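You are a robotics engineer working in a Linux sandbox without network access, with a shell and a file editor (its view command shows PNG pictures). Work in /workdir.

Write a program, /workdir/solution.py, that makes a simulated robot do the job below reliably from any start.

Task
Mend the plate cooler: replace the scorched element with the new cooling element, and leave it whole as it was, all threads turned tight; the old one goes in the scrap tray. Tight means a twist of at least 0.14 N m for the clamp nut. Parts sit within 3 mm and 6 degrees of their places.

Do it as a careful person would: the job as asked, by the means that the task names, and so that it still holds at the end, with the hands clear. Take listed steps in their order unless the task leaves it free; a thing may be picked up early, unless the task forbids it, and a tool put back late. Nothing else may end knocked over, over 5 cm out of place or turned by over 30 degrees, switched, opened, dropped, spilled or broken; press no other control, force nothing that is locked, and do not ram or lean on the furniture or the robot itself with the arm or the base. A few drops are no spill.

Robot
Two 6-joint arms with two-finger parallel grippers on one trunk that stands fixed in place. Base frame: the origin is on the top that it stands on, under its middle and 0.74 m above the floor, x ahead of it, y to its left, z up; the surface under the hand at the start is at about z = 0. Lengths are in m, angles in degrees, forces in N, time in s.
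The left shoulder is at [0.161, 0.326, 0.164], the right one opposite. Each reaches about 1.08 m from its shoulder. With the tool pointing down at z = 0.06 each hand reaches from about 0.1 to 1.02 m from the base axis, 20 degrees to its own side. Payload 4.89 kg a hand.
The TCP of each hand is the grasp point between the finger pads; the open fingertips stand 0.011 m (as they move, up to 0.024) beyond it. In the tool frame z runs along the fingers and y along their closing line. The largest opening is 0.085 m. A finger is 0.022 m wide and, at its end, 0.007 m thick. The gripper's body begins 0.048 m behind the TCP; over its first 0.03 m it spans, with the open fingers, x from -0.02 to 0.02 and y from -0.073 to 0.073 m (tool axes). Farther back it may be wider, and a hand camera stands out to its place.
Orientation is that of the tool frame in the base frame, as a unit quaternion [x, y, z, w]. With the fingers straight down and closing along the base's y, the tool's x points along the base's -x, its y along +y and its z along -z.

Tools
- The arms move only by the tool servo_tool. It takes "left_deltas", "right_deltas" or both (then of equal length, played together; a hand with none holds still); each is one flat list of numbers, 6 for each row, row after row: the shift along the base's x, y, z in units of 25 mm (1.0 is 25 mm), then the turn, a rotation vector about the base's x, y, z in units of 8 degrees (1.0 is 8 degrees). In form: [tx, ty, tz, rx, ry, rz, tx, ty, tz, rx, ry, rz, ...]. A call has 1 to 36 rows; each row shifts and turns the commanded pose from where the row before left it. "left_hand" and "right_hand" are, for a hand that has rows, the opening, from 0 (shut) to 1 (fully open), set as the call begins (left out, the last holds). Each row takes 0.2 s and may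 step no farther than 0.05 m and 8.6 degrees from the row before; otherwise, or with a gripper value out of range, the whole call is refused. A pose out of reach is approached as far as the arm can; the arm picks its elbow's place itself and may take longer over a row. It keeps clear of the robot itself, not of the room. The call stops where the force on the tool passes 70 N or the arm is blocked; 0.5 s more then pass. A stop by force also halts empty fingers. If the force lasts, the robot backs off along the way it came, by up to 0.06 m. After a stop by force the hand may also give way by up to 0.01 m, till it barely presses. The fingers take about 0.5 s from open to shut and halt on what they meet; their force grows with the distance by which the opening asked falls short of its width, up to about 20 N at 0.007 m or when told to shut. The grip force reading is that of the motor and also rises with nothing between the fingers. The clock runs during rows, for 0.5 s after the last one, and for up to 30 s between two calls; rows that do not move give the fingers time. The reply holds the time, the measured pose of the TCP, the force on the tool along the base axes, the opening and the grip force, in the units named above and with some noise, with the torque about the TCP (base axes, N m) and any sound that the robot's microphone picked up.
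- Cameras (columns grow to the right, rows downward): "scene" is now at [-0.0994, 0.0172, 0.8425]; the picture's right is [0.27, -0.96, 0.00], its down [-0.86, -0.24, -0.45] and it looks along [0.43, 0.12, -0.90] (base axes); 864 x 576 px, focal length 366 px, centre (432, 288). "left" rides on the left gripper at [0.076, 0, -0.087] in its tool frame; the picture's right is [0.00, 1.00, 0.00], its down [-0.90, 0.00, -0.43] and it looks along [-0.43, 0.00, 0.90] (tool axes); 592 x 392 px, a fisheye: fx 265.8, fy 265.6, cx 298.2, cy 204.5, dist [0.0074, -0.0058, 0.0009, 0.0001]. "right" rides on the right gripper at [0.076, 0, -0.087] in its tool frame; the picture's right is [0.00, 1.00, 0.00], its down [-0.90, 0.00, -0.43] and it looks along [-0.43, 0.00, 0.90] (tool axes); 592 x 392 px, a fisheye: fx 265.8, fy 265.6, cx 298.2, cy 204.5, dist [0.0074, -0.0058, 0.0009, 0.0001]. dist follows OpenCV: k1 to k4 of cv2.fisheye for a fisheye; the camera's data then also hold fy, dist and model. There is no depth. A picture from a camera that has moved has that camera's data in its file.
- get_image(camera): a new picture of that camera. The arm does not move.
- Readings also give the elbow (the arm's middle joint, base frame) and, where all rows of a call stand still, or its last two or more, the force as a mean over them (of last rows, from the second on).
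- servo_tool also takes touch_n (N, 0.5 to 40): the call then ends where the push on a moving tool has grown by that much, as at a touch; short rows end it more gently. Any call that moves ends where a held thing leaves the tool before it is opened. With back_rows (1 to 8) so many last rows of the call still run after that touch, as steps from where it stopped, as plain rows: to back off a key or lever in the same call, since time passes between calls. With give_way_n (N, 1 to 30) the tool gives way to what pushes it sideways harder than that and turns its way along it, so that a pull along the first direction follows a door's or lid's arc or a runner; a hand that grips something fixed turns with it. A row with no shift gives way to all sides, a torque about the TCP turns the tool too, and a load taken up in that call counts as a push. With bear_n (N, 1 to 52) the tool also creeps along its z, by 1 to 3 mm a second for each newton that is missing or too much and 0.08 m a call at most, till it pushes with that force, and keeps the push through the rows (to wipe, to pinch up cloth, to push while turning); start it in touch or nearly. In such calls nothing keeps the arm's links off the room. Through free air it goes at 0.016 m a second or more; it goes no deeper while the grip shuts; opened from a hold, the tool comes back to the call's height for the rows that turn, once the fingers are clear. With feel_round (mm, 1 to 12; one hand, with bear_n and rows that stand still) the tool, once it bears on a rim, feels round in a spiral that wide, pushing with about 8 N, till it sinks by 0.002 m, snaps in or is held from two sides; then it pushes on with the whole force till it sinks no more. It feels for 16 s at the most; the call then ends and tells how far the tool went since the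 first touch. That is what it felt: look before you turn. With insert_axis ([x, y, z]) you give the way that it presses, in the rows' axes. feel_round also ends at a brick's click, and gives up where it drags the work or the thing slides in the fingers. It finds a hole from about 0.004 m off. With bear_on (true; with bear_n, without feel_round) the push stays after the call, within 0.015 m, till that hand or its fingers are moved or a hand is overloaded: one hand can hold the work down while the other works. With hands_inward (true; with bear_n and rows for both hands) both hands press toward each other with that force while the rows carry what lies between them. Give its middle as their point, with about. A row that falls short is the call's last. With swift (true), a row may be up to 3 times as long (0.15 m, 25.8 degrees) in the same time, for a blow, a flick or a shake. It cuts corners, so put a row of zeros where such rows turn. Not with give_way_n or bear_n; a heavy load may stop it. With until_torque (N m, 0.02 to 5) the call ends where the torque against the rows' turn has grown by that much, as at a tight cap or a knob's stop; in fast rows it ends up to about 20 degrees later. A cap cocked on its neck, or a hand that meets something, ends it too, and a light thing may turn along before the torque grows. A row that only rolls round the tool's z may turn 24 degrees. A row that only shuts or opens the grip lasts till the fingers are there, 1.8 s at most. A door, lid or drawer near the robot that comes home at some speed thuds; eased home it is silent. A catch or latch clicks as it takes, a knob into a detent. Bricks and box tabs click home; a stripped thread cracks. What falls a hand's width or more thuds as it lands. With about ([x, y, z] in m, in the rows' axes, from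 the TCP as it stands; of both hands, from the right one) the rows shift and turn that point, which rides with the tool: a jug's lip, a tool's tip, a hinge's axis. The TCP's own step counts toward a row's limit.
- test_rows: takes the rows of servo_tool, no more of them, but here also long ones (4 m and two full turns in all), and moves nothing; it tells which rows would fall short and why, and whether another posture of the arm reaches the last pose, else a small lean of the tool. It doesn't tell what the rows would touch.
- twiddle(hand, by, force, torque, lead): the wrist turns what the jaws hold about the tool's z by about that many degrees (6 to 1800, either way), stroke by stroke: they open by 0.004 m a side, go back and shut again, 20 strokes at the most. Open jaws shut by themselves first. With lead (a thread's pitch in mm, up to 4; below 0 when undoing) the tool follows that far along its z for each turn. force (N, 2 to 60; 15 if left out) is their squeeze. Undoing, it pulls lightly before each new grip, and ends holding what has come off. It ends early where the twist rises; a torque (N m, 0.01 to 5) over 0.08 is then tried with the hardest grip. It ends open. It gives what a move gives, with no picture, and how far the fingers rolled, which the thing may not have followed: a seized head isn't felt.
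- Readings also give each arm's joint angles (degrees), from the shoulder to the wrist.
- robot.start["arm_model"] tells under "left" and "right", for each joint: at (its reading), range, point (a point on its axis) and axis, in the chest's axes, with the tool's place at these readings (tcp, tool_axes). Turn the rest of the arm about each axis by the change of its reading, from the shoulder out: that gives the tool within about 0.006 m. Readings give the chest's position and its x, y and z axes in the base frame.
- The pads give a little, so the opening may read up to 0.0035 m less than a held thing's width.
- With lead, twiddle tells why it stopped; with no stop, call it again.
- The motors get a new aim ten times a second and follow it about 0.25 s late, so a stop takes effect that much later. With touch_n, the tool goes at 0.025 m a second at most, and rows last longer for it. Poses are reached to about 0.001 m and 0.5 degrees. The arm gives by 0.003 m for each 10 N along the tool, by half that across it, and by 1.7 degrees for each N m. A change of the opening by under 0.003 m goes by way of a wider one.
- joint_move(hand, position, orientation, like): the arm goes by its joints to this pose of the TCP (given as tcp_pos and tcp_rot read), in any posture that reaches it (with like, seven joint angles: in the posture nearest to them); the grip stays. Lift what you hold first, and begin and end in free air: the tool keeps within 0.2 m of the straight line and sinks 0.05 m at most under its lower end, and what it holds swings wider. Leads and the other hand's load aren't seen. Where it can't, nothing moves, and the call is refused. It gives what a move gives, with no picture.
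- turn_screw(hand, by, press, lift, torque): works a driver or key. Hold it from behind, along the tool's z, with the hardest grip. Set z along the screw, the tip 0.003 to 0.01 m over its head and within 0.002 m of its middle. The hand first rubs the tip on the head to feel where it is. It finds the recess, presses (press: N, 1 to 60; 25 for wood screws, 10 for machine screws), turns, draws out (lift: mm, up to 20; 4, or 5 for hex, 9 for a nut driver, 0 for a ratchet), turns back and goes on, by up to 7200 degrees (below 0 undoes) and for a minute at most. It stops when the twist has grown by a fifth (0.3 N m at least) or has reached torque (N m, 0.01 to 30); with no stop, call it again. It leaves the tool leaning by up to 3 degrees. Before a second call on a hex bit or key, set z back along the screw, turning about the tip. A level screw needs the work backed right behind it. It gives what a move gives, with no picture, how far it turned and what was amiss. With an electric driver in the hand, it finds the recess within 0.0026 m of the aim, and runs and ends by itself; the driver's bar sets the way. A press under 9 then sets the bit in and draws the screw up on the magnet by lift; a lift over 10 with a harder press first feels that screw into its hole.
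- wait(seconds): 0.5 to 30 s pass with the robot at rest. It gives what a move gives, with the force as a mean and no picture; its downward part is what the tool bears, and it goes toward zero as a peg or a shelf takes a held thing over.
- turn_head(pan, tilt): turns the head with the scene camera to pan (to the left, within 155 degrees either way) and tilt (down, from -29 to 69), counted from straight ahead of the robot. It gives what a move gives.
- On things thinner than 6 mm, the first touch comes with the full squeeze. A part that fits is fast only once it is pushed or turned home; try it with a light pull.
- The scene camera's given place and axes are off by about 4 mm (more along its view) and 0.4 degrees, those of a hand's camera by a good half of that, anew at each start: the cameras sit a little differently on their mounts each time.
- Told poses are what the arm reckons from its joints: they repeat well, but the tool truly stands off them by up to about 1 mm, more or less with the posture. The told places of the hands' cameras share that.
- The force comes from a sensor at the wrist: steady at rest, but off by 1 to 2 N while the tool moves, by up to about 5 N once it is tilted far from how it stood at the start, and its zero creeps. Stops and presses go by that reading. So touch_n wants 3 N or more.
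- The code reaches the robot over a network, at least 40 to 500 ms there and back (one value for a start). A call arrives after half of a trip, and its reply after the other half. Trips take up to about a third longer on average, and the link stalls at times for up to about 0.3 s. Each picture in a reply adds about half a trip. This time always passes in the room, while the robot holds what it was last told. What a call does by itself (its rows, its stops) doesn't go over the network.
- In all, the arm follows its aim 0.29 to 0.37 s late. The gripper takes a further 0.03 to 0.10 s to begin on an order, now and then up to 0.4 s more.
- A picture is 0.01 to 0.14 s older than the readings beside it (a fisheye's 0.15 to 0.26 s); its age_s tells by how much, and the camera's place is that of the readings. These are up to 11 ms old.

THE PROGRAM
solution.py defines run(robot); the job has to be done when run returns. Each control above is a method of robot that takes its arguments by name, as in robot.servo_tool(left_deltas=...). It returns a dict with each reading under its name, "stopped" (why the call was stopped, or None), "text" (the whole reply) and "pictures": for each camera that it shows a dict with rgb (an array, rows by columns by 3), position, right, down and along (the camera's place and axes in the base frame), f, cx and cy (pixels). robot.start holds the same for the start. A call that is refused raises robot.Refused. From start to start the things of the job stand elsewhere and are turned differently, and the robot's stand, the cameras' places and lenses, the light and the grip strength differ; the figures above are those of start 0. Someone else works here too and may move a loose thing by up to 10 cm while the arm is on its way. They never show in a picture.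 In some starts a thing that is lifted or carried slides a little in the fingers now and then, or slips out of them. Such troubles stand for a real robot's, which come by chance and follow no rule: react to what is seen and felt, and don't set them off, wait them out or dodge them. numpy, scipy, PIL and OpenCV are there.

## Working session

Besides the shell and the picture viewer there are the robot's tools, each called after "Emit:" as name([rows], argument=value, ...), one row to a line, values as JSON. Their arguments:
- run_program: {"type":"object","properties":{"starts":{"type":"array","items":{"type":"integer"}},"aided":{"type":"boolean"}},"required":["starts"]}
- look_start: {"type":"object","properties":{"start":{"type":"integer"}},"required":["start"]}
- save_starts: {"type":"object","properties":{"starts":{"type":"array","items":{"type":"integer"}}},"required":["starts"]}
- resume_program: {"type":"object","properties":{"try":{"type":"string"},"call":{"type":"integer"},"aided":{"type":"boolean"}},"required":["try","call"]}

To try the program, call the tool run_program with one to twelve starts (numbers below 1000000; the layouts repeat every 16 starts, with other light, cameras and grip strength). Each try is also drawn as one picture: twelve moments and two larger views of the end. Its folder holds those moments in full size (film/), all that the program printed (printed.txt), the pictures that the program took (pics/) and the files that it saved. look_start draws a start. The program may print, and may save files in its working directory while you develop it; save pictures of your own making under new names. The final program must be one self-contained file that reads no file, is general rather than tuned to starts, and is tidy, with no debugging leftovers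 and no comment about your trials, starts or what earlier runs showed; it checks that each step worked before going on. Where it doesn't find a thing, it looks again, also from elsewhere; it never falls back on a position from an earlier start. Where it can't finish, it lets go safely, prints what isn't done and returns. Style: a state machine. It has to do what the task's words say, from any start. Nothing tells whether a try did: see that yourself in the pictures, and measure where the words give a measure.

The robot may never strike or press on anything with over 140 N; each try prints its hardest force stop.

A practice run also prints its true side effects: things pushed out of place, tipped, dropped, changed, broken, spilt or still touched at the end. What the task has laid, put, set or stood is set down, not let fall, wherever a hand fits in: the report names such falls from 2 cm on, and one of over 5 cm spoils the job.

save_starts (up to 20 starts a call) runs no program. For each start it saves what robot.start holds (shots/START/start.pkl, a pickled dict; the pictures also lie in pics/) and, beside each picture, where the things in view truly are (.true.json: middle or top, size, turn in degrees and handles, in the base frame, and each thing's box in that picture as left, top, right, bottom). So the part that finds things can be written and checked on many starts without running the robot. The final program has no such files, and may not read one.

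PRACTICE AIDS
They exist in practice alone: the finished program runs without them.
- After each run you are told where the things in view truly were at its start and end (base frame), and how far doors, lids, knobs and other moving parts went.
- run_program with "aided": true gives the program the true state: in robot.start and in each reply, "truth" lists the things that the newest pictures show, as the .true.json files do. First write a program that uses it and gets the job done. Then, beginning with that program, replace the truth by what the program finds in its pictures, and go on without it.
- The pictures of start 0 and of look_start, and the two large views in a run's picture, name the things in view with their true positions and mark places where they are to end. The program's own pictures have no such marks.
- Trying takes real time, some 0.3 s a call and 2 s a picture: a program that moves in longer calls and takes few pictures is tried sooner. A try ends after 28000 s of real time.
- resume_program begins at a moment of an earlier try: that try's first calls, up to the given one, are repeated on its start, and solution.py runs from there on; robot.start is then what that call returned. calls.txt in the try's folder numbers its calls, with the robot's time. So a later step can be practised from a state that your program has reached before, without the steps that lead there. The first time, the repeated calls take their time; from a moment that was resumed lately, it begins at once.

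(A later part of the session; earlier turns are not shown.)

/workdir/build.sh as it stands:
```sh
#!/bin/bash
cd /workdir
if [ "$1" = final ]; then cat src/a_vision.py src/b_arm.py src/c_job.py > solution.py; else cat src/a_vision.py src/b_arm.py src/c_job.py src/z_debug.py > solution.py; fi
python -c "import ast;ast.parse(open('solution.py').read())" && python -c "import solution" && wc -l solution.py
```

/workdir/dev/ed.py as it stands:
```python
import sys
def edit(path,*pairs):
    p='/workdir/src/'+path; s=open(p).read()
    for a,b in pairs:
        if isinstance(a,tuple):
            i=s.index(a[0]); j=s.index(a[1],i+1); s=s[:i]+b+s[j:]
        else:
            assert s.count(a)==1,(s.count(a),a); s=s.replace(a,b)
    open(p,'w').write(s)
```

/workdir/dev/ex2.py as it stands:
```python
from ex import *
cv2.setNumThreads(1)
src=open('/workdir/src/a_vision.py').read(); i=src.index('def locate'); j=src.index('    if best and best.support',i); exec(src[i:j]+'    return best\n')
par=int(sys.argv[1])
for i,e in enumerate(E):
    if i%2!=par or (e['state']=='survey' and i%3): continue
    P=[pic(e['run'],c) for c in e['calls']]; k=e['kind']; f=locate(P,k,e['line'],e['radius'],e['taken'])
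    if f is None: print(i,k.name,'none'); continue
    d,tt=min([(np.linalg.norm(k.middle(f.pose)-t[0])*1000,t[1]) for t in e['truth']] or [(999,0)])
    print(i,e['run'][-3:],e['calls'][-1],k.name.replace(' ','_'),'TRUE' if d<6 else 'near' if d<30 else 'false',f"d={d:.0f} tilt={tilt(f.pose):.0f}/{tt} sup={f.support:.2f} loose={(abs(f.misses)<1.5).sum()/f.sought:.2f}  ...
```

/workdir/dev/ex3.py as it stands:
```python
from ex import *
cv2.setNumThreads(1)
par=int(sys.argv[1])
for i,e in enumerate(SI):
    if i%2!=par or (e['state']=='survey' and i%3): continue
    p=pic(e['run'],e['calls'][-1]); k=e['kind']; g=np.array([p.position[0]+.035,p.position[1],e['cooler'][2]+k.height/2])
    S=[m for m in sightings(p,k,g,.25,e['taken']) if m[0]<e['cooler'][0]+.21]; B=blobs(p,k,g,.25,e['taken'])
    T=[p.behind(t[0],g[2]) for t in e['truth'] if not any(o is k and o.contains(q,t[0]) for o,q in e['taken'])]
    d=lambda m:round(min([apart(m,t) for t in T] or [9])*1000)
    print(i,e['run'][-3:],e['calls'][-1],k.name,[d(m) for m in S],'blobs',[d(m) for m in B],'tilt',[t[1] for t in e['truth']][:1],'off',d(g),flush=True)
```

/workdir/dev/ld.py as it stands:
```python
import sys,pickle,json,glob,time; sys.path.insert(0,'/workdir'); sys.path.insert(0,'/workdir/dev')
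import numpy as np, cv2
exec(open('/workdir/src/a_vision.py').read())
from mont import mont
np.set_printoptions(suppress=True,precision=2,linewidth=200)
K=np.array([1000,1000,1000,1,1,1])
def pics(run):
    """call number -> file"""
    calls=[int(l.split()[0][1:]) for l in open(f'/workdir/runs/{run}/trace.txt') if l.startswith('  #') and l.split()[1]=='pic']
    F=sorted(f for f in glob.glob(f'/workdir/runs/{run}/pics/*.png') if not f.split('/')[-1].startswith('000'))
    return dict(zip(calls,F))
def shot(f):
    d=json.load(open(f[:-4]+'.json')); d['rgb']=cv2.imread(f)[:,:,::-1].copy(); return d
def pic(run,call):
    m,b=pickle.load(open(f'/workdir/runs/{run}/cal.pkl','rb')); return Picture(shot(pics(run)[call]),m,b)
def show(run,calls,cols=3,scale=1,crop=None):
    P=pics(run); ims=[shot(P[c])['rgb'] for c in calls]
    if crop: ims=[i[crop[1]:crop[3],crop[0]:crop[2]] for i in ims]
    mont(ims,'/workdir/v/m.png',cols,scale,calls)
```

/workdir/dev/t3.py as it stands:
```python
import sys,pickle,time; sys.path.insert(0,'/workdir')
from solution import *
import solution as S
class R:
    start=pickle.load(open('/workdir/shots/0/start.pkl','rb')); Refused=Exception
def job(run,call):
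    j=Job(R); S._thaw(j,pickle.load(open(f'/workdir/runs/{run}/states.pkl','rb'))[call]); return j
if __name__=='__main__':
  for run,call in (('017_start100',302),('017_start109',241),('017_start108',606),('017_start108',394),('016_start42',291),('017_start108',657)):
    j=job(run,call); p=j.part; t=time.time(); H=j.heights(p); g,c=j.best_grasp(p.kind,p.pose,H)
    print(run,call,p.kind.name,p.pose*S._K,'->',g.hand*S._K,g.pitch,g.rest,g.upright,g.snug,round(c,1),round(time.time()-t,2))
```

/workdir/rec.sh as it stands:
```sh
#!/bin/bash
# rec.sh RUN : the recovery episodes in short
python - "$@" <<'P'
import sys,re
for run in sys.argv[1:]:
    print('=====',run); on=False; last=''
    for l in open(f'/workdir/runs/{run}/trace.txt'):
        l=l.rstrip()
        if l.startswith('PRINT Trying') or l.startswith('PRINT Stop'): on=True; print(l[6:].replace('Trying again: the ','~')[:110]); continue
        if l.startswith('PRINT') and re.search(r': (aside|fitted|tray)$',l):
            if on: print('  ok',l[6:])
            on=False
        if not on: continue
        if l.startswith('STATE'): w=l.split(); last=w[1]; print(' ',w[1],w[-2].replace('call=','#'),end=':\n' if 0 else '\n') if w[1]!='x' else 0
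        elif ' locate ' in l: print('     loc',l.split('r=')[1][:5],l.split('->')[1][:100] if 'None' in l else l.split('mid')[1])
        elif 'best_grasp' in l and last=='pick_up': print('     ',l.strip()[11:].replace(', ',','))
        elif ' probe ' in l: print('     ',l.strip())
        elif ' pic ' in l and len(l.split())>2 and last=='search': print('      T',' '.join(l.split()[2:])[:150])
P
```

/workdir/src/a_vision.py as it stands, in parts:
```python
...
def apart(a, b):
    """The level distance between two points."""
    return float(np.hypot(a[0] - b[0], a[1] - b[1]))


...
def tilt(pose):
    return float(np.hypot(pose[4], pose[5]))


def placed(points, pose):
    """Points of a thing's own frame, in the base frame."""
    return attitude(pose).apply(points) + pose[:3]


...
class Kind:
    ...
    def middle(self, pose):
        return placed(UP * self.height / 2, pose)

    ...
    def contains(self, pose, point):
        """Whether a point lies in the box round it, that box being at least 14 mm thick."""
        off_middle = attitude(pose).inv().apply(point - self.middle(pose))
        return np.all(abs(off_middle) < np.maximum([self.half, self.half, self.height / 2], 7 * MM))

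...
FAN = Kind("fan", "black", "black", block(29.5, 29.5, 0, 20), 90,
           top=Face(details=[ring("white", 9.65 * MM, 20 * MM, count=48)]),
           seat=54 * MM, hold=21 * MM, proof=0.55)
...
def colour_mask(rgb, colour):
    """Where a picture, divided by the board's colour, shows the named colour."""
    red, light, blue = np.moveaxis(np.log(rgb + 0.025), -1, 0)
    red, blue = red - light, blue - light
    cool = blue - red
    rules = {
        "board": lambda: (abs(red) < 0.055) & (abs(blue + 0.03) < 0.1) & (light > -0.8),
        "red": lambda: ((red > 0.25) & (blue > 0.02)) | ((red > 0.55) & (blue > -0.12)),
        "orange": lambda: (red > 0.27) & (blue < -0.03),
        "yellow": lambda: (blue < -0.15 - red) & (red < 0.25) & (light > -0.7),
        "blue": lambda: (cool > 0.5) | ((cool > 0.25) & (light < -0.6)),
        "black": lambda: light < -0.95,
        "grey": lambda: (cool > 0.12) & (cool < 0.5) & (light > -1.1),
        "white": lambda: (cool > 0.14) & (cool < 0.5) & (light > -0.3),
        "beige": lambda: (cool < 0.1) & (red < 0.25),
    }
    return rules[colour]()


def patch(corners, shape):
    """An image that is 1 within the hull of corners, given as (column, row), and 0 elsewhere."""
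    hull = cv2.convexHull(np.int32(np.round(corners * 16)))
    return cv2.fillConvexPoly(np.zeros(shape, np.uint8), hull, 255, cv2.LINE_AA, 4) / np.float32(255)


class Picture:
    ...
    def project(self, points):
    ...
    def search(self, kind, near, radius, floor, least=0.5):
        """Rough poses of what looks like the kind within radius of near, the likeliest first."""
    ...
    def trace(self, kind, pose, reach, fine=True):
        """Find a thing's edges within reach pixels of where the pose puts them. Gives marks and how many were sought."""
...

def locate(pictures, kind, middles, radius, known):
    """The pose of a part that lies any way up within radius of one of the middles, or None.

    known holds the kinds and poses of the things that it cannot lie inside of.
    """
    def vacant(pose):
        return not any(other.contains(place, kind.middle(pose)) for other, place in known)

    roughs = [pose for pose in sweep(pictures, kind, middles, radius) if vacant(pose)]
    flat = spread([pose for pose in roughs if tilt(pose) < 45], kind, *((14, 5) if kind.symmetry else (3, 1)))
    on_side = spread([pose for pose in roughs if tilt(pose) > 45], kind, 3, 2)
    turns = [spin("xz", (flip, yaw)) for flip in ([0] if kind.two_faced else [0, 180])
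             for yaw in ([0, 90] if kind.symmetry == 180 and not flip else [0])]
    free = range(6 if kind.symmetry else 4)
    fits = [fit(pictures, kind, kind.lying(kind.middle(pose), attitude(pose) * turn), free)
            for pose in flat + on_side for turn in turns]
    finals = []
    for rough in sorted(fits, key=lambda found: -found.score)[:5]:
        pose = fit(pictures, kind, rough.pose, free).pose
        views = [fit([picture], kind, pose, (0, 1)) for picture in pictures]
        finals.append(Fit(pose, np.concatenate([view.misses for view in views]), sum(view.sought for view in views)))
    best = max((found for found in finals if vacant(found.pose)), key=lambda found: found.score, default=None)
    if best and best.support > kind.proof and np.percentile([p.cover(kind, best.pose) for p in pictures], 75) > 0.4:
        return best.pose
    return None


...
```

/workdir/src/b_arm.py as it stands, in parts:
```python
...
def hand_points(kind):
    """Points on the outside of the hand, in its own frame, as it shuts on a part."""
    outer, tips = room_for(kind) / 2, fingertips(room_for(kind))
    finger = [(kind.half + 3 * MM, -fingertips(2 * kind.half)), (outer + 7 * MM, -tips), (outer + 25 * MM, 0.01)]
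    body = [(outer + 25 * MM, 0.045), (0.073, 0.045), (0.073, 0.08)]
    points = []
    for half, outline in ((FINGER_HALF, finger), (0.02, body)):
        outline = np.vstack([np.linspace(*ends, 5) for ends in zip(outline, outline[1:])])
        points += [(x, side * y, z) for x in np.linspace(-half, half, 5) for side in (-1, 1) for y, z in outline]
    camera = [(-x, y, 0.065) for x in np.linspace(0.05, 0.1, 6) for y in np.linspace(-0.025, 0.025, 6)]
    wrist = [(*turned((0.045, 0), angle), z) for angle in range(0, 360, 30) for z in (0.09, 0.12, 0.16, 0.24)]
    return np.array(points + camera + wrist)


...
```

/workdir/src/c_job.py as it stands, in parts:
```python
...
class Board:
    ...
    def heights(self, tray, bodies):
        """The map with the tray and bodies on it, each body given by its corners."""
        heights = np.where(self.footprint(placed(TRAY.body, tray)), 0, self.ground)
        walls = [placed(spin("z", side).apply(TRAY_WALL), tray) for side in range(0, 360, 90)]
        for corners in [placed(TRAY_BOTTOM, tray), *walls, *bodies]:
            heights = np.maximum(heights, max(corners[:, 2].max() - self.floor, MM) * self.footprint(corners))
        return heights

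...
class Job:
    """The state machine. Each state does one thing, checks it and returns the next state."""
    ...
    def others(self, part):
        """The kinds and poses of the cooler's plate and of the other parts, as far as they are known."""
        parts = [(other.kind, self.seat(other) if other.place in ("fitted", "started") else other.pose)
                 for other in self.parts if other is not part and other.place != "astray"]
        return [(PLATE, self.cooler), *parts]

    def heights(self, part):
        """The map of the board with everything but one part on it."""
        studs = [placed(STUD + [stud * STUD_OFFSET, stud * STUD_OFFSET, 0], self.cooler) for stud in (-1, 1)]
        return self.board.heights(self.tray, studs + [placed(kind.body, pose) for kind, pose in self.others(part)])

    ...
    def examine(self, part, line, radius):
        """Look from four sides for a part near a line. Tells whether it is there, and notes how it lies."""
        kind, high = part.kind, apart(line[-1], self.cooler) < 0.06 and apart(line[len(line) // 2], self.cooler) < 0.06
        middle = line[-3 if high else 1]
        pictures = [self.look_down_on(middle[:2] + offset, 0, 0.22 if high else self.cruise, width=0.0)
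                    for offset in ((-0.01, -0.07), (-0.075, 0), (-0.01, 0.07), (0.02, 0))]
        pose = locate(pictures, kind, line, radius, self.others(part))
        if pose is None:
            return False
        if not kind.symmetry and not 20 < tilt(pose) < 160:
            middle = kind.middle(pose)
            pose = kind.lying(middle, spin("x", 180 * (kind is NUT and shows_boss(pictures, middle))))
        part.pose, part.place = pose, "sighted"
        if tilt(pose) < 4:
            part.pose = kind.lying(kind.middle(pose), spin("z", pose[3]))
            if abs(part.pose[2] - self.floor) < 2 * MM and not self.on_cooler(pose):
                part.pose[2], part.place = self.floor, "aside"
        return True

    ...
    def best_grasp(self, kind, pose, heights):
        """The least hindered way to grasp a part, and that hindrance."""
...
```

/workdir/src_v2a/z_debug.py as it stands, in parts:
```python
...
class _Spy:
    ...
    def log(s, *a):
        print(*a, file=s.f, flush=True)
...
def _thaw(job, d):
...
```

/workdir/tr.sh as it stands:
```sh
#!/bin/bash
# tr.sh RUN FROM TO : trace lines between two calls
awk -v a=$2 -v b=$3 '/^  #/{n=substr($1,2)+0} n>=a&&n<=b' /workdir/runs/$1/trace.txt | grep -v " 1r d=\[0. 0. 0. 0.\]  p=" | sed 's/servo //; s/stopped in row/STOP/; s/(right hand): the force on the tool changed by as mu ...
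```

View /workdir/v/m.png

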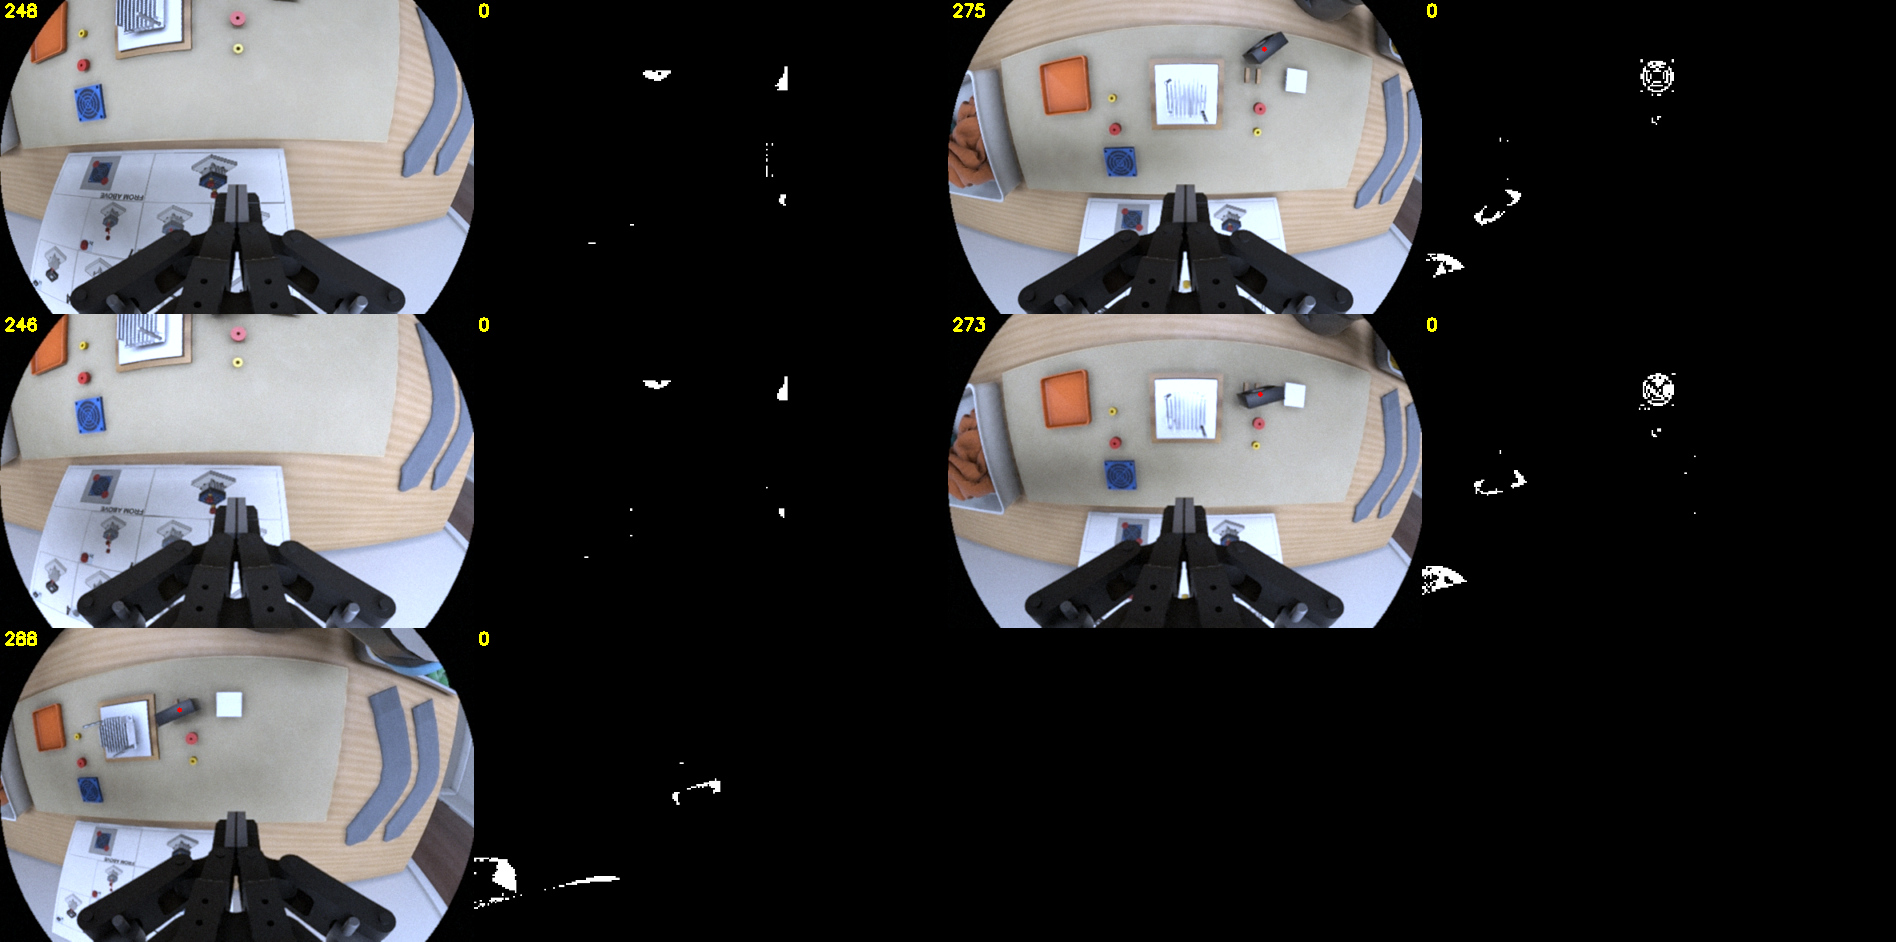

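```bash
cd /workdir/dev; cat > t7.py <<'P'
from ex import *
for e in E:
    k=e['kind']
    if k is not FAN: continue
    P=[pic(e['run'],c) for c in e['calls']]
    f=locate(P,k,e['line'],e['radius'],e['taken'])
    if f is None: continue
    out=[]
    for p in P[:4:3]:
        w=(patch(p.project(placed(k.body,f)),p.clear.shape)*p.clear)>0.99
        r,l,b=np.log(p.rgb[w]+0.025).T
        out.append((np.percentile(l,[10,50,90]).round(2).tolist(),np.percentile(b-r,[10,50,90]).round(2).tolist()))
    print(e['run'],e['calls'][-1],round(tilt(f)),out,flush=True)
P
timeout 550 python t7.py
```

```text
017_start100 302 90 [([-1.74, -1.01, -0.63], [-0.04, 0.25, 0.3]), ([-0.98, -0.78, -0.54], [0.15, 0.28, 0.31])]
017_start103 263 2 [([-1.88, -1.27, -0.41], [0.08, 0.3, 0.35]), ([-1.84, -1.32, -0.33], [0.19, 0.3, 0.36])]
017_start110 411 1 [([-1.69, -1.17, -0.1], [0.13, 0.26, 0.33]), ([-1.54, -1.13, 0.08], [0.19, 0.27, 0.33])]
017_start110 437 1 [([-2.17, -1.34, -0.41], [-0.01, 0.28, 0.34]), ([-1.82, -1.19, -0.3], [0.12, 0.29, 0.36])]
017_start111 519 1 [([-1.72, -1.08, -0.23], [0.07, 0.28, 0.35]), ([-1.65, -1.1, -0.19], [0.17, 0.29, 0.35])]
018_start112 462 2 [([-1.8, -1.22, -0.35], [0.13, 0.3, 0.37]), ([-1.76, -1.26, -0.29], [0.21, 0.3, 0.38])]
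018_start114 411 90 [([-1.13, -0.89, -0.61], [0.01, 0.27, 0.31]), ([-0.92, -0.71, -0.47], [0.07, 0.29, 0.32])]
018_start114 437 2 [([-1.98, -1.24, -0.28], [0.1, 0.29, 0.36]), ([-1.93, -1.26, -0.3], [0.17, 0.3, 0.38])]
018_start115 445 2 [([-1.52, -0.95, 0.22], [0.23, 0.31, 0.37]), ([-1.45, -1.01, 0.21], [0.27, 0.32, 0.37])]
018_start115 471 1 [([-1.87, -1.16, -0.24], [0.13, 0.31, 0.4]), ([-1.76, -1.16, -0.23], [0.19, 0.31, 0.4])]
018_start118 624 2 [([-1.97, -1.26, -0.3], [0.13, 0.3, 0.39]), ([-1.81, -1.24, -0.29], [0.2, 0.3, 0.39])]
018_start118 648 2 [([-2.02, -1.24, -0.34], [0.14, 0.3, 0.39]), ([-1.93, -1.33, -0.37], [0.2, 0.3, 0.39])]
018_start119 484 1 [([-1.83, -1.2, -0.27], [0.15, 0.3, 0.4]), ([-1.86, -1.33, -0.36], [0.21, 0.31, 0.41])]
018_start120 504 4 [([-1.74, -1.12, 0.01], [0.22, 0.31, 0.36]), ([-1.63, -1.16, 0.01], [0.27, 0.31, 0.36])]
018_start120 530 3 [([-2.09, -1.32, -0.38], [0.11, 0.29, 0.37]), ([-1.86, -1.27, -0.27], [0.19, 0.31, 0.38])]
018_start122 482 1 [([-1.89, -1.25, -0.39], [0.12, 0.28, 0.34]), ([-1.89, -1.32, -0.34], [0.18, 0.28, 0.33])]
```

```bash
cd /workdir; python - <<'P'
import sys; sys.path.insert(0,'/workdir/dev')
from ed import edit
edit('a_vision.py',('"black": lambda: light < -0.95,','"black": lambda: (light < -0.55) & (cool > 0) & (cool < 0.47),'))
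P
./build.sh; cd dev; nproc; sed 's/if i%2!=par or.*continue/if e["kind"] is not FAN or i%2!=par: continue/' ex3.py > ex3f.py; (timeout 500 python ex3f.py 0 > /tmp/a0 & timeout 500 python ex3f.py 1 > /tmp/a1; wait); sort -n /tmp/a0 /tmp/a1
```

```text
1666 solution.py
2
5 100 248 fan [] blobs [353, 415] tilt [90] off 219
6 100 275 fan [2, 11, 10, 142] blobs [10, 142] tilt [90] off 149
7 100 290 fan [2, 5, 337] blobs [5, 337] tilt [90] off 115
19 103 251 fan [1, 9] blobs [9, 137, 263] tilt [0] off 6
57 110 425 fan [0, 9, 267] blobs [9, 267] tilt [0] off 9
68 111 507 fan [1, 10] blobs [10] tilt [0] off 10
73 112 450 fan [1, 7] blobs [7, 135, 280] tilt [0] off 5
89 114 246 fan [] blobs [308, 379] tilt [90] off 167
90 114 273 fan [2, 13, 185] blobs [13, 185] tilt [90] off 127
91 114 288 fan [2, 9, 361] blobs [9, 361] tilt [90] off 99
92 114 292 fan [] blobs [307, 377] tilt [90] off 167
93 114 319 fan [2, 25, 23, 185] blobs [25, 23, 185] tilt [90] off 126
94 114 322 fan [2, 9, 361] blobs [9, 361] tilt [90] off 100
95 114 326 fan [] blobs [307, 372] tilt [90] off 167
96 114 353 fan [2, 13, 186] blobs [13, 186] tilt [90] off 127
97 114 368 fan [2, 9, 153, 360] blobs [9, 153, 360] tilt [90] off 100
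98 114 372 fan [] blobs [307, 377] tilt [90] off 168
99 114 399 fan [3, 12, 185] blobs [12, 185] tilt [90] off 127
100 114 425 fan [2, 268, 10, 236] blobs [10, 236] tilt [0] off 2
105 115 459 fan [1, 9] blobs [9] tilt [0] off 5
128 118 612 fan [1, 8] blobs [8] tilt [0] off 5
129 118 636 fan [1, 20, 9] blobs [9] tilt [0] off 52
135 119 472 fan [1, 8] blobs [8] tilt [0] off 4
141 120 518 fan [1, 8, 222] blobs [8, 222] tilt [0] off 8
152 122 470 fan [1, 20, 10] blobs [10, 171] tilt [0] off 60
```

```bash
cd /workdir/dev; (timeout 575 python ex2.py 0 > /tmp/b0 & timeout 575 python ex2.py 1 > /tmp/b1; wait); sort -n /tmp/b0 /tmp/b1 | wc -l;  python - <<'P'
import re
proof={'clamp_nut':.5,'collar':.45,'guard':.6,'fan':.55,'heat_sink':.42,'new_element':.6,'scorched_element':.6}
L=sorted(open('/tmp/b0').readlines()+open('/tmp/b1').readlines(),key=lambda l:int(l.split()[0]))
print(L[-1])
for l in L:
    w=l.split()
    if 'none' in l: continue
    s=float(re.search(r'sup=([\d.]+)',l)[1]); c=float(re.search(r'cov=([\d.]+)',l)[1]); acc=s>proof[w[3]] and c>.4
    if (w[4]=='TRUE')!=acc or (w[4]=='TRUE' and s<proof[w[3]]+.06) or (w[4]!='TRUE' and s>proof[w[3]]-.06 and c>.3): print('ACC' if acc else 'rej',l.strip())
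P
```

```text
130
144 115 238 guard TRUE d=1 tilt=1/0 sup=0.94 loose=0.99 cov=0.95 z=91 dc=1

ACC 28 104 356 heat_sink false d=271 tilt=76/0 sup=0.47 loose=0.49 cov=0.97 z=1 dc=48
ACC 41 106 379 heat_sink false d=151 tilt=81/19 sup=0.45 loose=0.46 cov=0.98 z=-3 dc=51
ACC 112 113 397 heat_sink false d=144 tilt=84/90 sup=0.48 loose=0.50 cov=0.95 z=-0 dc=52
ACC 113 113 409 heat_sink false d=145 tilt=87/90 sup=0.45 loose=0.47 cov=0.95 z=0 dc=53
ACC 115 113 436 heat_sink false d=143 tilt=82/90 sup=0.45 loose=0.47 cov=0.95 z=0 dc=52
ACC 117 113 460 heat_sink false d=81 tilt=83/90 sup=0.47 loose=0.49 cov=0.95 z=-0 dc=52
rej 118 113 475 heat_sink false d=128 tilt=79/90 sup=0.42 loose=0.50 cov=0.97 z=6 dc=47
ACC 119 113 487 heat_sink false d=143 tilt=83/90 sup=0.43 loose=0.47 cov=0.96 z=0 dc=51
ACC 120 113 499 heat_sink false d=132 tilt=83/90 sup=0.45 loose=0.48 cov=0.96 z=3 dc=50
ACC 121 113 514 heat_sink TRUE d=2 tilt=89/90 sup=0.45 loose=0.57 cov=0.95 z=42 dc=89
ACC 128 113 610 heat_sink false d=97 tilt=81/90 sup=0.45 loose=0.48 cov=0.93 z=-1 dc=39
```

```bash
cd /workdir; python - <<'P'
import sys; sys.path.insert(0,'/workdir/dev')
from ed import edit
edit('a_vision.py',('''def locate(pictures, kind, middles, radius, known):
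    """The pose of a part that lies any way up within radius of one of the middles, or None.

    known holds the kinds and poses of the things that it cannot lie inside of.
    """
    def vacant(pose):
        return not any(other.contains(place, kind.middle(pose)) for other, place in known)
''','''def locate(pictures, kind, middles, radius, known, floor):
    """The pose of a part that lies any way up within radius of one of the middles, or None.

    It can lie neither far under the floor nor inside the things whose kinds and poses are known.
    """
    def vacant(pose):
        return (placed(kind.body, pose)[:, 2].min() > floor - 0.018
                and not any(other.contains(place, kind.middle(pose)) for other, place in known))
'''))
edit('c_job.py',('locate(pictures, kind, line, radius, self.others(part))','locate(pictures, kind, line, radius, self.others(part), self.floor)'))
P
./build.sh; cd dev; sed -i "s/e\['radius'\],e\['taken'\])/e['radius'],e['taken'],e['cooler'][2])/" ex2.py t7.py; sed "s/if i%2!=par or.*continue/if e['kind'] is not SINK or i%2!=par: continue/" ex2.py > ex2s.py; (timeout 560 python ex2s.py 0 > /tmp/b0s & timeout 560 python ex2s.py 1 > /tmp/b1s; wait); sort -n /tmp/b0s /tmp/b1s
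```

```text
1667 solution.py
19 102 395 heat_sink false d=108 tilt=176/17 sup=0.35 loose=0.36 cov=0.97 z=87 dc=13
20 102 414 heat_sink TRUE d=1 tilt=16/17 sup=0.75 loose=0.88 cov=0.92 z=31 dc=99
21 102 442 heat_sink TRUE d=2 tilt=0/0 sup=0.71 loose=0.86 cov=0.94 z=24 dc=241
28 104 356 heat_sink false d=267 tilt=94/0 sup=0.37 loose=0.44 cov=0.96 z=34 dc=29
29 104 368 heat_sink false d=275 tilt=90/0 sup=0.29 loose=0.33 cov=0.96 z=50 dc=52
30 104 380 heat_sink TRUE d=2 tilt=0/0 sup=0.80 loose=0.86 cov=0.92 z=24 dc=303
40 heat sink none
41 106 379 heat_sink false d=153 tilt=88/19 sup=0.36 loose=0.38 cov=0.95 z=29 dc=50
42 106 391 heat_sink TRUE d=0 tilt=19/19 sup=0.93 loose=0.96 cov=0.86 z=32 dc=115
43 106 419 heat_sink TRUE d=1 tilt=1/0 sup=0.84 loose=0.88 cov=0.92 z=23 dc=242
51 107 340 heat_sink TRUE d=1 tilt=0/0 sup=0.86 loose=0.90 cov=0.93 z=24 dc=238
52 107 415 heat_sink TRUE d=2 tilt=0/0 sup=0.86 loose=0.90 cov=0.92 z=24 dc=290
54 108 284 heat_sink false d=35 tilt=178/0 sup=0.35 loose=0.35 cov=0.96 z=87 dc=14
55 108 315 heat_sink TRUE d=2 tilt=1/0 sup=0.83 loose=0.89 cov=0.92 z=24 dc=242
56 108 394 heat_sink TRUE d=2 tilt=1/0 sup=0.85 loose=0.91 cov=0.92 z=24 dc=256
83 110 353 heat_sink TRUE d=1 tilt=0/0 sup=0.85 loose=0.87 cov=0.92 z=24 dc=241
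99 112 286 heat_sink false d=36 tilt=178/0 sup=0.35 loose=0.35 cov=0.97 z=87 dc=14
100 112 315 heat_sink TRUE d=1 tilt=0/0 sup=0.83 loose=0.90 cov=0.93 z=24 dc=242
101 112 406 heat_sink TRUE d=1 tilt=1/0 sup=0.75 loose=0.85 cov=0.93 z=24 dc=242
109 113 286 heat_sink TRUE d=2 tilt=1/0 sup=0.83 loose=0.87 cov=0.93 z=24 dc=206
110 113 366 heat_sink false d=104 tilt=177/90 sup=0.35 loose=0.35 cov=0.96 z=87 dc=13
111 113 385 heat_sink false d=117 tilt=179/90 sup=0.29 loose=0.29 cov=0.97 z=86 dc=10
112 heat sink none
113 heat sink none
114 113 424 heat_sink TRUE d=3 tilt=89/90 sup=0.56 loose=0.65 cov=0.93 z=44 dc=89
115 heat sink none
116 113 448 heat_sink false d=120 tilt=179/90 sup=0.30 loose=0.30 cov=0.97 z=86 dc=11
117 heat sink none
118 113 475 heat_sink false d=137 tilt=97/90 sup=0.31 loose=0.33 cov=0.94 z=50 dc=50
119 heat sink none
120 heat sink none
121 113 514 heat_sink TRUE d=2 tilt=89/90 sup=0.45 loose=0.57 cov=0.95 z=42 dc=89
122 113 529 heat_sink false d=91 tilt=93/90 sup=0.32 loose=0.35 cov=0.95 z=48 dc=52
123 heat sink none
124 113 553 heat_sink false d=126 tilt=94/90 sup=0.33 loose=0.35 cov=0.95 z=52 dc=52
125 113 565 heat_sink false d=123 tilt=178/90 sup=0.34 loose=0.35 cov=0.97 z=87 dc=13
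126 heat sink none
127 113 595 heat_sink TRUE d=2 tilt=90/90 sup=0.48 loose=0.60 cov=0.91 z=43 dc=89
128 113 610 heat_sink false d=101 tilt=177/90 sup=0.30 loose=0.30 cov=0.96 z=87 dc=19
146 115 385 heat_sink TRUE d=3 tilt=0/0 sup=0.83 loose=0.91 cov=0.94 z=25 dc=189
159 117 281 heat_sink TRUE d=2 tilt=0/0 sup=0.83 loose=0.89 cov=0.95 z=25 dc=210
172 118 499 heat_sink false d=118 tilt=178/9 sup=0.34 loose=0.34 cov=0.97 z=87 dc=14
173 heat sink none
174 118 531 heat_sink TRUE d=1 tilt=7/9 sup=0.75 loose=0.87 cov=0.96 z=27 dc=89
175 118 559 heat_sink TRUE d=1 tilt=0/0 sup=0.80 loose=0.87 cov=0.93 z=24 dc=243
183 119 385 heat_sink TRUE d=2 tilt=0/0 sup=0.73 loose=0.89 cov=0.94 z=24 dc=187
184 119 422 heat_sink TRUE d=2 tilt=0/0 sup=0.71 loose=0.88 cov=0.94 z=25 dc=242
189 120 398 heat_sink false d=36 tilt=177/0 sup=0.34 loose=0.34 cov=0.97 z=87 dc=13
190 120 427 heat_sink TRUE d=2 tilt=0/0 sup=0.67 loose=0.91 cov=0.94 z=25 dc=317
191 120 446 heat_sink TRUE d=1 tilt=1/0 sup=0.64 loose=0.92 cov=0.95 z=24 dc=346
198 121 397 heat_sink false d=285 tilt=88/0 sup=0.34 loose=0.37 cov=0.97 z=32 dc=50
199 121 409 heat_sink TRUE d=1 tilt=1/0 sup=0.85 loose=0.88 cov=0.93 z=24 dc=322
203 122 272 heat_sink false d=36 tilt=179/0 sup=0.36 loose=0.36 cov=0.97 z=87 dc=14
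204 122 301 heat_sink TRUE d=2 tilt=1/0 sup=0.62 loose=0.88 cov=0.94 z=25 dc=245
```

```bash
cd /workdir; ./build.sh final; awk 'length>120{print FILENAME": "FNR": "length}' src/a_vision.py src/b_arm.py src/c_job.py; python -m pyflakes solution.py 2>&1 | head; python - <<'P'
import re,ast
s=open('/workdir/solution.py').read(); t=ast.parse(s)
names=set()
for n in ast.walk(t):
    if isinstance(n,(ast.FunctionDef,ast.ClassDef)): names.add(n.name)
    if isinstance(n,ast.Name) and isinstance(n.ctx,ast.Store): names.add(n.id)
    if isinstance(n,ast.Attribute) and isinstance(n.ctx,ast.Store): names.add(n.attr)
    if isinstance(n,ast.alias): names.add(n.asname or n.name)
print([n for n in names if len(re.findall(r'\b'+n+r'\b',s))<2])
P
sed -n '/def usual_colour/,/def cover/p' src/a_vision.py; ./tr.sh 018_start116 0 2000 | grep -n -B12 -A6 "met something on its way" | cut -c1-200 | head -60
```

```text
1528 solution.py
src/a_vision.py: 214: 123
src/a_vision.py: 348: 121
src/c_job.py: 604: 122
python3.13: No module named pyflakes
[]
    def usual_colour(self, pose, half):
        rgb, clear, _ = self.plan(pose, half, half / 50)
        return np.median(rgb[clear], axis=0)

    def share(self, colour, pose, half):
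        """How much of what is in view of a level square has the colour."""
        rgb, clear, _ = self.plan(pose, half, MM)
        return colour_mask(rgb, colour)[clear].sum() / max(clear.sum(), 1)

    def cover(self, kind, pose):
152- #127 pic 
153- #128 t=238 4r d=[-64.9 69.7 -0.2 0. ] {'h': 0.0} p=[307. 239.7 183.3] [0 0 0] F=[0.1, -0.8, -0.1] Tz=0.02 w=0.0 g=32.3 
154- #130 pic 
155- #131 t=242 4r d=[64.9 70.2 0.1 0.1] {'h': 0.0} p=[371.4 308.8 182.9] [0 0 0] F=[-0.1, -0.4, 0.0] Tz=0.01 w=0.0 g=31.8 
156- #133 pic 
157- #134 t=245 3r d=[30.2 -69.2 0.2 0. ] {'h': 0.0} p=[401.7 240.5 183.2] [0 0 0] F=[-0.5, 0.0, -0.2] Tz=0.02 w=0.0 g=32.3 
158- #136 pic 
159- locate clamp nut line [306.1, 238.1, 14.4]..[302.4, 259.0, 124.4] r=0.022 -> [305.6, 239.8, 10.8, 0.0, 0.0, 0.0] mid [305.6, 239.8, 18.3] tilt 0
160-STATE pick_up clamp nut left=16 call=136 real=666
161- best_grasp [305.6, 233.7, 39.1, -90.0, 20.0, -0.0] pitch 20->20 snug False cost 12.4
162- #137 t=253 14r d=[-96.1 -6.6 0.1 -88.4] {'h': 0.4} p=[305.3 233.4 184.1] [-90 20 0] F=[0.3, -0.5, 0.3] Tz=0.03 w=34.0 g=0.0 
163- #139 t=262 36r d=[0.1 0.2 -107.8 -0.1] {'touch_n': 5.0} p=[305.4 234.3 88.3] [-90 20 0] F=[0.3, -0.8, 1.1] Tz=0.03 w=34.0 g=0.0 STOP 35 
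164:PRINT Trying again: the hand met something on its way to the clamp nut.
165-STATE search clamp nut left=16 call=139 real=696
166- #140 t=264 7r d=[0. 0. 95.1 -0. ] p=[305.3 233.4 183.4] [-90 20 0] F=[-0.4, -0.5, 0.0] Tz=0.0 w=34.0 g=0.0 
167- #141 t=268 14r d=[46.1 6.2 48. 88.1] {'h': 0.0} p=[351.5 239.1 231.3] [0 0 0] F=[-0.4, -0.1, -0.5] Tz=-0.01 w=0.0 g=32.0 
168- #143 pic 
169- sightings clamp nut [[306.1, 239.8, 18.9], [344.6, 177.9, 18.9], [354.0, 166.1, 18.9]]
170- #144 t=271 3r d=[20. -69.7 -47.9 0.1] {'h': 0.0} p=[371.4 169.6 183.3] [0 0 0] F=[-0.1, 0.5, 0.5] Tz=0.01 w=0.0 g=31.5 
```

```bash
cd /workdir; ./tr.sh 018_start116 136 175 260 | cut -c1-260; grep -n "#139" runs/018_start116/trace.txt | cut -c1-400; grep -n "#12[0-9] pic\|#13[0-9] pic" runs/018_start116/trace.txt | cut -c1-300
```

```text
 #136 pic 
 locate clamp nut line [306.1, 238.1, 14.4]..[302.4, 259.0, 124.4] r=0.022 -> [305.6, 239.8, 10.8, 0.0, 0.0, 0.0] mid [305.6, 239.8, 18.3] tilt 0
STATE pick_up clamp nut left=16 call=136 real=666
 best_grasp [305.6, 233.7, 39.1, -90.0, 20.0, -0.0] pitch 20->20 snug False cost 12.4
 #137 t=253 14r d=[-96.1 -6.6 0.1 -88.4] {'h': 0.4} p=[305.3 233.4 184.1] [-90 20 0] F=[0.3, -0.5, 0.3] Tz=0.03 w=34.0 g=0.0 
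 #139 t=262 36r d=[0.1 0.2 -107.8 -0.1] {'touch_n': 5.0} p=[305.4 234.3 88.3] [-90 20 0] F=[0.3, -0.8, 1.1] Tz=0.03 w=34.0 g=0.0 STOP 35 
PRINT Trying again: the hand met something on its way to the clamp nut.
STATE search clamp nut left=16 call=139 real=696
 #140 t=264 7r d=[0. 0. 95.1 -0. ] p=[305.3 233.4 183.4] [-90 20 0] F=[-0.4, -0.5, 0.0] Tz=0.0 w=34.0 g=0.0 
 #141 t=268 14r d=[46.1 6.2 48. 88.1] {'h': 0.0} p=[351.5 239.1 231.3] [0 0 0] F=[-0.4, -0.1, -0.5] Tz=-0.01 w=0.0 g=32.0 
 #143 pic 
 sightings clamp nut [[306.1, 239.8, 18.9], [344.6, 177.9, 18.9], [354.0, 166.1, 18.9]]
 #144 t=271 3r d=[20. -69.7 -47.9 0.1] {'h': 0.0} p=[371.4 169.6 183.3] [0 0 0] F=[-0.1, 0.5, 0.5] Tz=0.01 w=0.0 g=31.5 
 #146 pic 
 #147 t=275 4r d=[-64.9 70.2 0.1 0.1] {'h': 0.0} p=[306.8 238.9 183. ] [0 0 0] F=[0.0, -0.6, 0.2] Tz=0.01 w=0.0 g=32.2 
 #149 pic 
 #150 t=278 4r d=[64.9 70.6 0.2 0.1] {'h': 0.0} p=[371.2 309.6 183. ] [0 0 0] F=[-0.9, -0.4, 0.1] Tz=0.01 w=0.0 g=31.5 
 #152 pic 
 #153 t=282 3r d=[30.3 -69.9 0.3 0.1] {'h': 0.0} p=[402.1 240. 183.5] [0 0 0] F=[-0.6, 0.0, 0.1] Tz=0.0 w=0.0 g=31.6 
 #155 pic 
 locate clamp nut line [306.5, 239.8, 14.4]..[296.6, 239.7, 124.4] r=0.022 -> [305.6, 239.7, 10.9, 0.0, 0.0, 0.0] mid [305.6, 239.7, 18.4] tilt 0
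STATE pick_up clamp nut left=16 call=155 real=754
 best_grasp [305.6, 245.8, 39.2, 90.0, -20.0, 0.0] pitch 20->20 snug False cost 12.5
 #156 t=289 14r d=[-96.3 5.9 -0.1 88.3] {'h': 0.4} p=[305.2 245.8 183.1] [90 -20 0] F=[0.0, 0.8, 0.2] Tz=0.01 w=34.0 g=0.1 
 #158 t=299 36r d=[0.3 -0.1 -107.2 -0.1] {'touch_n': 5.0} p=[305.4 245.9 75.2] [90 -20 0] F=[-0.1, 0.8, 0.5] Tz=0.02 w=34.0 g=0.0 
 #159 t=301 6r d=[0.1 -0.1 -17.5 -0.1] {'touch_n': 5.0} p=[305.3 245.8 57.9] [90 -20 0] F=[-0.2, 0.6, -0.1] Tz=0.02 w=34.0 g=0.0 
 #160 t=303 4r d=[0.1 -0. -18.9 -0.1] {'touch_n': 6.0} p=[305.5 245.7 39.3] [90 -20 0] F=[0.1, 0.5, 0.3] Tz=0.0 w=34.0 g=0.1 
 #161 t=304 1r d=[0. 0. 0. 0.] {'h': 0.0} p=[305.5 245.7 39.3] [90 -20 0] F=[0.1, 0.1, 0.2] Tz=0.01 w=20.0 g=39.4 
 #162 t=311 29r d=[0.1 0. 144.2 -0.1] {'touch_n': 3.5} p=[305.5 245.2 184. ] [90 -20 0] F=[-0.5, 0.6, -0.4] Tz=0.02 w=20.0 g=39.5 
STATE lay_aside clamp nut left=16 call=162 real=801
 best_grasp [334.0, 295.4, 37.4, -0.0, 0.0, -0.0] pitch 0->0 snug True cost 0.0
 best_grasp [334.0, 295.4, 37.4, -0.0, 0.0, 0.0] pitch 0->0 snug True cost 0.0
 best_grasp [334.0, 295.4, 37.4, -0.0, 0.0, 0.0] pitch 0->0 snug True cost 0.0
 best_grasp [334.0, 295.4, 37.4, -0.0, 0.0, -0.0] pitch 0->0 snug True cost 0.0
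 #163 t=315 15r d=[34.4 49.8 -0.2 -90. ] p=[340.4 295.1 184.2] [0 0 20] F=[-0.6, -0.4, 0.6] Tz=-0.03 w=19.6 g=39.6 
 #164 t=318 6r d=[-0.2 0.1 -113.9 -0.1] p=[340.3 295.1 70.2] [0 0 20] F=[0.4, 0.0, 0.7] Tz=0.0 w=19.6 g=39.4 
 #165 t=321 16r d=[-0.1 0.1 -45.2 0.1] {'touch_n': 3.0} p=[340.2 295.1 39.3] [0 0 20] F=[0.3, 0.3, 1.7] Tz=0.02 w=19.6 g=39.6 STOP 14 
 #166 t=323 1r d=[0. 0. 0. 0.] {'h': 0.38} p=[340.2 295. 39.2] [0 0 20] F=[0.5, 0.0, 0.9] Tz=0.0 w=32.8 g=0.0 
STATE search clamp nut left=16 call=166 real=829
 #167 t=326 10r d=[-0.1 0.2 144.1 -0. ] p=[340.4 295.1 182.7] [0 0 20] F=[-0.3, -0.2, 0.5] Tz=-0.02 w=32.8 g=0.1 
 #168 t=327 3r d=[39.8 0.1 48.3 -0. ] {'h': 0.0} p=[379.9 295.5 231.5] [0 0 0] F=[-0.4, -0.1, 0.0] Tz=0.0 w=0.0 g=32.5 
 #170 pic clampnut:[335,295,19],154.0,0
 sightings clamp nut [[336.5, 293.9, 18.9], [332.6, 149.0, 18.9], [333.5, 136.4, 18.9]]
 #171 t=331 3r d=[22. -71.5 -48.1 0. ] {'h': 0.0} p=[401.8 223.1 183.9] [0 0 0] F=[-0.3, -0.4, 0.5] Tz=-0.01 w=0.0 g=32.2 
 #173 pic 
 #174 t=334 4r d=[-64.9 70.5 -0.2 0. ] {'h': 0.0} p=[337.1 293.8 183. ] [0 0 0] F=[0.3, -0.7, 0.0] Tz=0.01 w=0.0 g=31.7 
192:  #139 t=262 servo 36r d=[   0.1    0.2 -107.8   -0.1] {'touch_n': 5.0} p=[305.4 234.3  88.3] [-90  20   0] F=[0.3, -0.8, 1.1] Tz=0.03 w=34.0 g=0.0 stopped in row 35 (right hand): the force on the tool changed by as much as was asked; the commanded pose now lies on the row's line, as far along as  
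173:  #124 pic clampnut:[305,241,19],-117.0,0
177:  #127 pic 
180:  #130 pic 
183:  #133 pic 
186:  #136 pic 
```

```bash
cd /workdir; ./build.sh; cat > dev/t8.py <<'P'
from t3 import *
import os,re
for run in sorted(os.listdir('/workdir/runs')):
    if run[:3] not in ('017','018'): continue
    for l in open(f'/workdir/runs/{run}/trace.txt'):
        if l.startswith('STATE pick_up'):
            call=int(re.search(r'call=(\d+)',l)[1])
            d=pickle.load(open(f'/workdir/runs/{run}/states.pkl','rb'))[call]; d.pop('G',None)
            j=Job(R); S._thaw(j,d); p=j.part
            if p.place=='aside' and apart(p.pose,j.cooler)>0.12: continue
            g,c=j.best_grasp(p.kind,p.pose,j.heights(p))
            print(run,call,p.kind.name,(g.hand*S._K).round().astype(int),g.pitch,g.rest,round(c),flush=True)
P
cd dev; python t8.py > /tmp/g0; cd ..; python - <<'P'
import sys; sys.path.insert(0,'/workdir/dev')
from ed import edit
edit('b_arm.py',('''    camera = [(-x, y, 0.065)''','''    palm = [(x, y, z) for x in (-0.017, 0.017) for y in np.linspace(-0.04, 0.04, 9) for z in (0.04, 0.06, 0.08)]
    camera = [(-x, y, 0.065)'''),('points + camera + wrist','points + palm + camera + wrist'))
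P
./build.sh; cd dev; python t8.py > /tmp/g1; wc -l /tmp/g0; diff /tmp/g0 /tmp/g1
```

```text
1667 solution.py
1668 solution.py
93 /tmp/g0
65c65
< 018_start116 136 clamp nut [306 234  39 -90  20   0] 20 20 12
---
> 018_start116 136 clamp nut [306 246  39  90 -20   0] 20 20 12
```

```bash
cd /workdir; sed -n '214p;348p' src/a_vision.py; sed -n 604p src/c_job.py; ./rec.sh 018_start120 018_start122 | cut -c1-150
```

```text
                      sides("white", 29.5 * MM, 4 * MM, (0, 180), FIN_PITCH * np.array([-4.7, -4.2, -3.7, 3.7, 4.2, 4.7])),
        """Find a thing's edges within reach pixels of where the pose puts them. Gives marks and how many were sought."""
        if felt is None or abs(felt - top[2]) > 1.5 * MM or kind is COLLAR and picture.cover(kind, self.seat(part)) < 0.3:
===== 018_start120
~guard has slipped out of the fingers.
  search #232
      T heatsink:[301,171,54],-90.0,0 squarefan:[301,171,76],-90.0,0 filterguard:[364,239,25],-88.0,19
     loc 0.022  [364.8, 239.4, 24.6] tilt 19
  pick_up #248
      [364.8,243.3,42.8,-87.9,0.6,0.6] pitch 20->20 snug False cost 10.5
  lay_aside #255
  search #260
      T filterguard:[395,-36,16],0.0,0
     loc 0.022  [395.5, -35.5, 15.2] tilt 0
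  ok guard: aside
~heat sink has slipped out of the fingers.
  search #385
      T coolingelement:[300,170,39],-89.0,0 heatsink:[301,171,54],-89.0,0 coldplate:[300,170,62],-89.0,0
     loc 0.022  None
      probe 21.3
  pick_up #400
      [300.9,170.5,61.4,0.6,0.0,0.0] pitch 0->0 snug True cost 0.0
  lay_aside #407
  search #411
      T coolingelement:[300,170,39],-90.0,0 heatsink:[394,-133,23],-89.0,0 coldplate:[300,170,62],-90.0,0
     loc 0.022  [394.5, -132.0, 24.6] tilt 0
  pick_up #427
      [394.5,-132.0,33.2,0.9,0.0,0.0] pitch 0->0 snug True cost 0.0
      probe None
~heat sink is not felt where it was seen.
  search #430
      T heatsink:[338,-174,23],-90.0,0
     loc 0.022  [337.7, -173.5, 24.3] tilt 1
  pick_up #446
      [337.7,-173.5,31.1,-0.4,0.0,-0.0] pitch 0->0 snug True cost 0.0
  fit_on #457
      probe 0.4
  ok heat sink: fitted
~fan has slipped out of the fingers.
  search #491
      T squarefan:[301,171,76],-89.0,0
     loc 0.022  [301.8, 170.4, 74.9] tilt 4
  pick_up #504
      [301.8,170.4,85.9,0.8,0.0,0.0] pitch 0->0 snug True cost 0.0
  lay_aside #510
  search #514
      T squarefan:[393,-132,21],-89.0,0
     loc 0.022  [394.0, -131.8, 20.2] tilt 3
  pick_up #530
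      [394.0,-131.8,31.6,0.9,0.0,-0.0] pitch 0->0 snug True cost 0.0
  fit_on #541
      probe 0.4
  ok fan: fitted
===== 018_start122
~heat sink has slipped out of the fingers.
  search #259
      T heatsink:[300,171,54],-90.0,0
     loc 0.022  None
      probe 21.2
  pick_up #274
      [300.0,171.6,62.0,0.2,0.0,0.0] pitch 0->0 snug True cost 0.0
  lay_aside #281
  search #285
      T heatsink:[393,-55,23],-90.0,0 scorchedelement:[300,171,39],-90.0,0
     loc 0.022  [394.3, -54.3, 24.6] tilt 1
  ok heat sink: aside
~scorched element has slipped out of the fingers.
  search #318
      T clampnut:[361,44,19],149.0,0 scorchedelement:[327,33,13],-102.0,0
     loc 0.022  [328.2, 34.0, 13.5] tilt 1
  pick_up #334
      [325.5,21.3,34.3,77.8,0.0,-0.0] pitch 0->0 snug False cost 52.8
~fingers met something on their way round the scorched element.
  search #339
      T studcollar:[299,44,17],-3.0,0
     loc 0.022  [328.0, 34.1, 13.8] tilt 1
  pick_up #355
      [325.2,21.4,34.3,-102.1,0.0,0.0] pitch 0->0 snug False cost 52.9
  lay_aside #361
  search #366
      T clampnut:[365,44,19],138.0,0 scorchedelement:[385,-145,13],0.0,0
     loc 0.022  [385.9, -144.5, 13.7] tilt 1
  pick_up #382
      [385.9,-144.5,34.3,0.6,0.0,0.0] pitch 0->0 snug True cost 0.0
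  scrap #393
  ok scorched element: tray
~fingers met something on their way round the fan.
  search #466
      T squarefan:[420,-17,21],-91.0,0
     loc 0.022  [421.0, -16.3, 20.2] tilt 1
  pick_up #482
      [421.0,-16.3,32.3,-0.4,0.0,-0.0] pitch 0->0 snug True cost 0.0
  fit_on #493
      probe 0.5
  ok fan: fitted
~clamp nut has slipped out of the fingers.
  search #649
      T clampnut:[286,172,102],-13.0,1
     loc 0.05   [286.2, 173.2, 103.3] tilt 0
  pick_up #662
      [286.2,173.2,121.8,30.0,0.0,0.0] pitch 0->0 snug True cost 0.2
  lay_aside #668
  search #672
      T clampnut:[321,296,19],-43.0,0
     loc 0.022  [321.2, 296.7, 17.0] tilt 0
  pick_up #688
      [321.2,296.7,37.3,0.0,0.0,0.0] pitch 0->0 snug True cost 0.0
  start_nut #699
  run_down #709
      probe -0.3
  ok clamp nut: fitted
```

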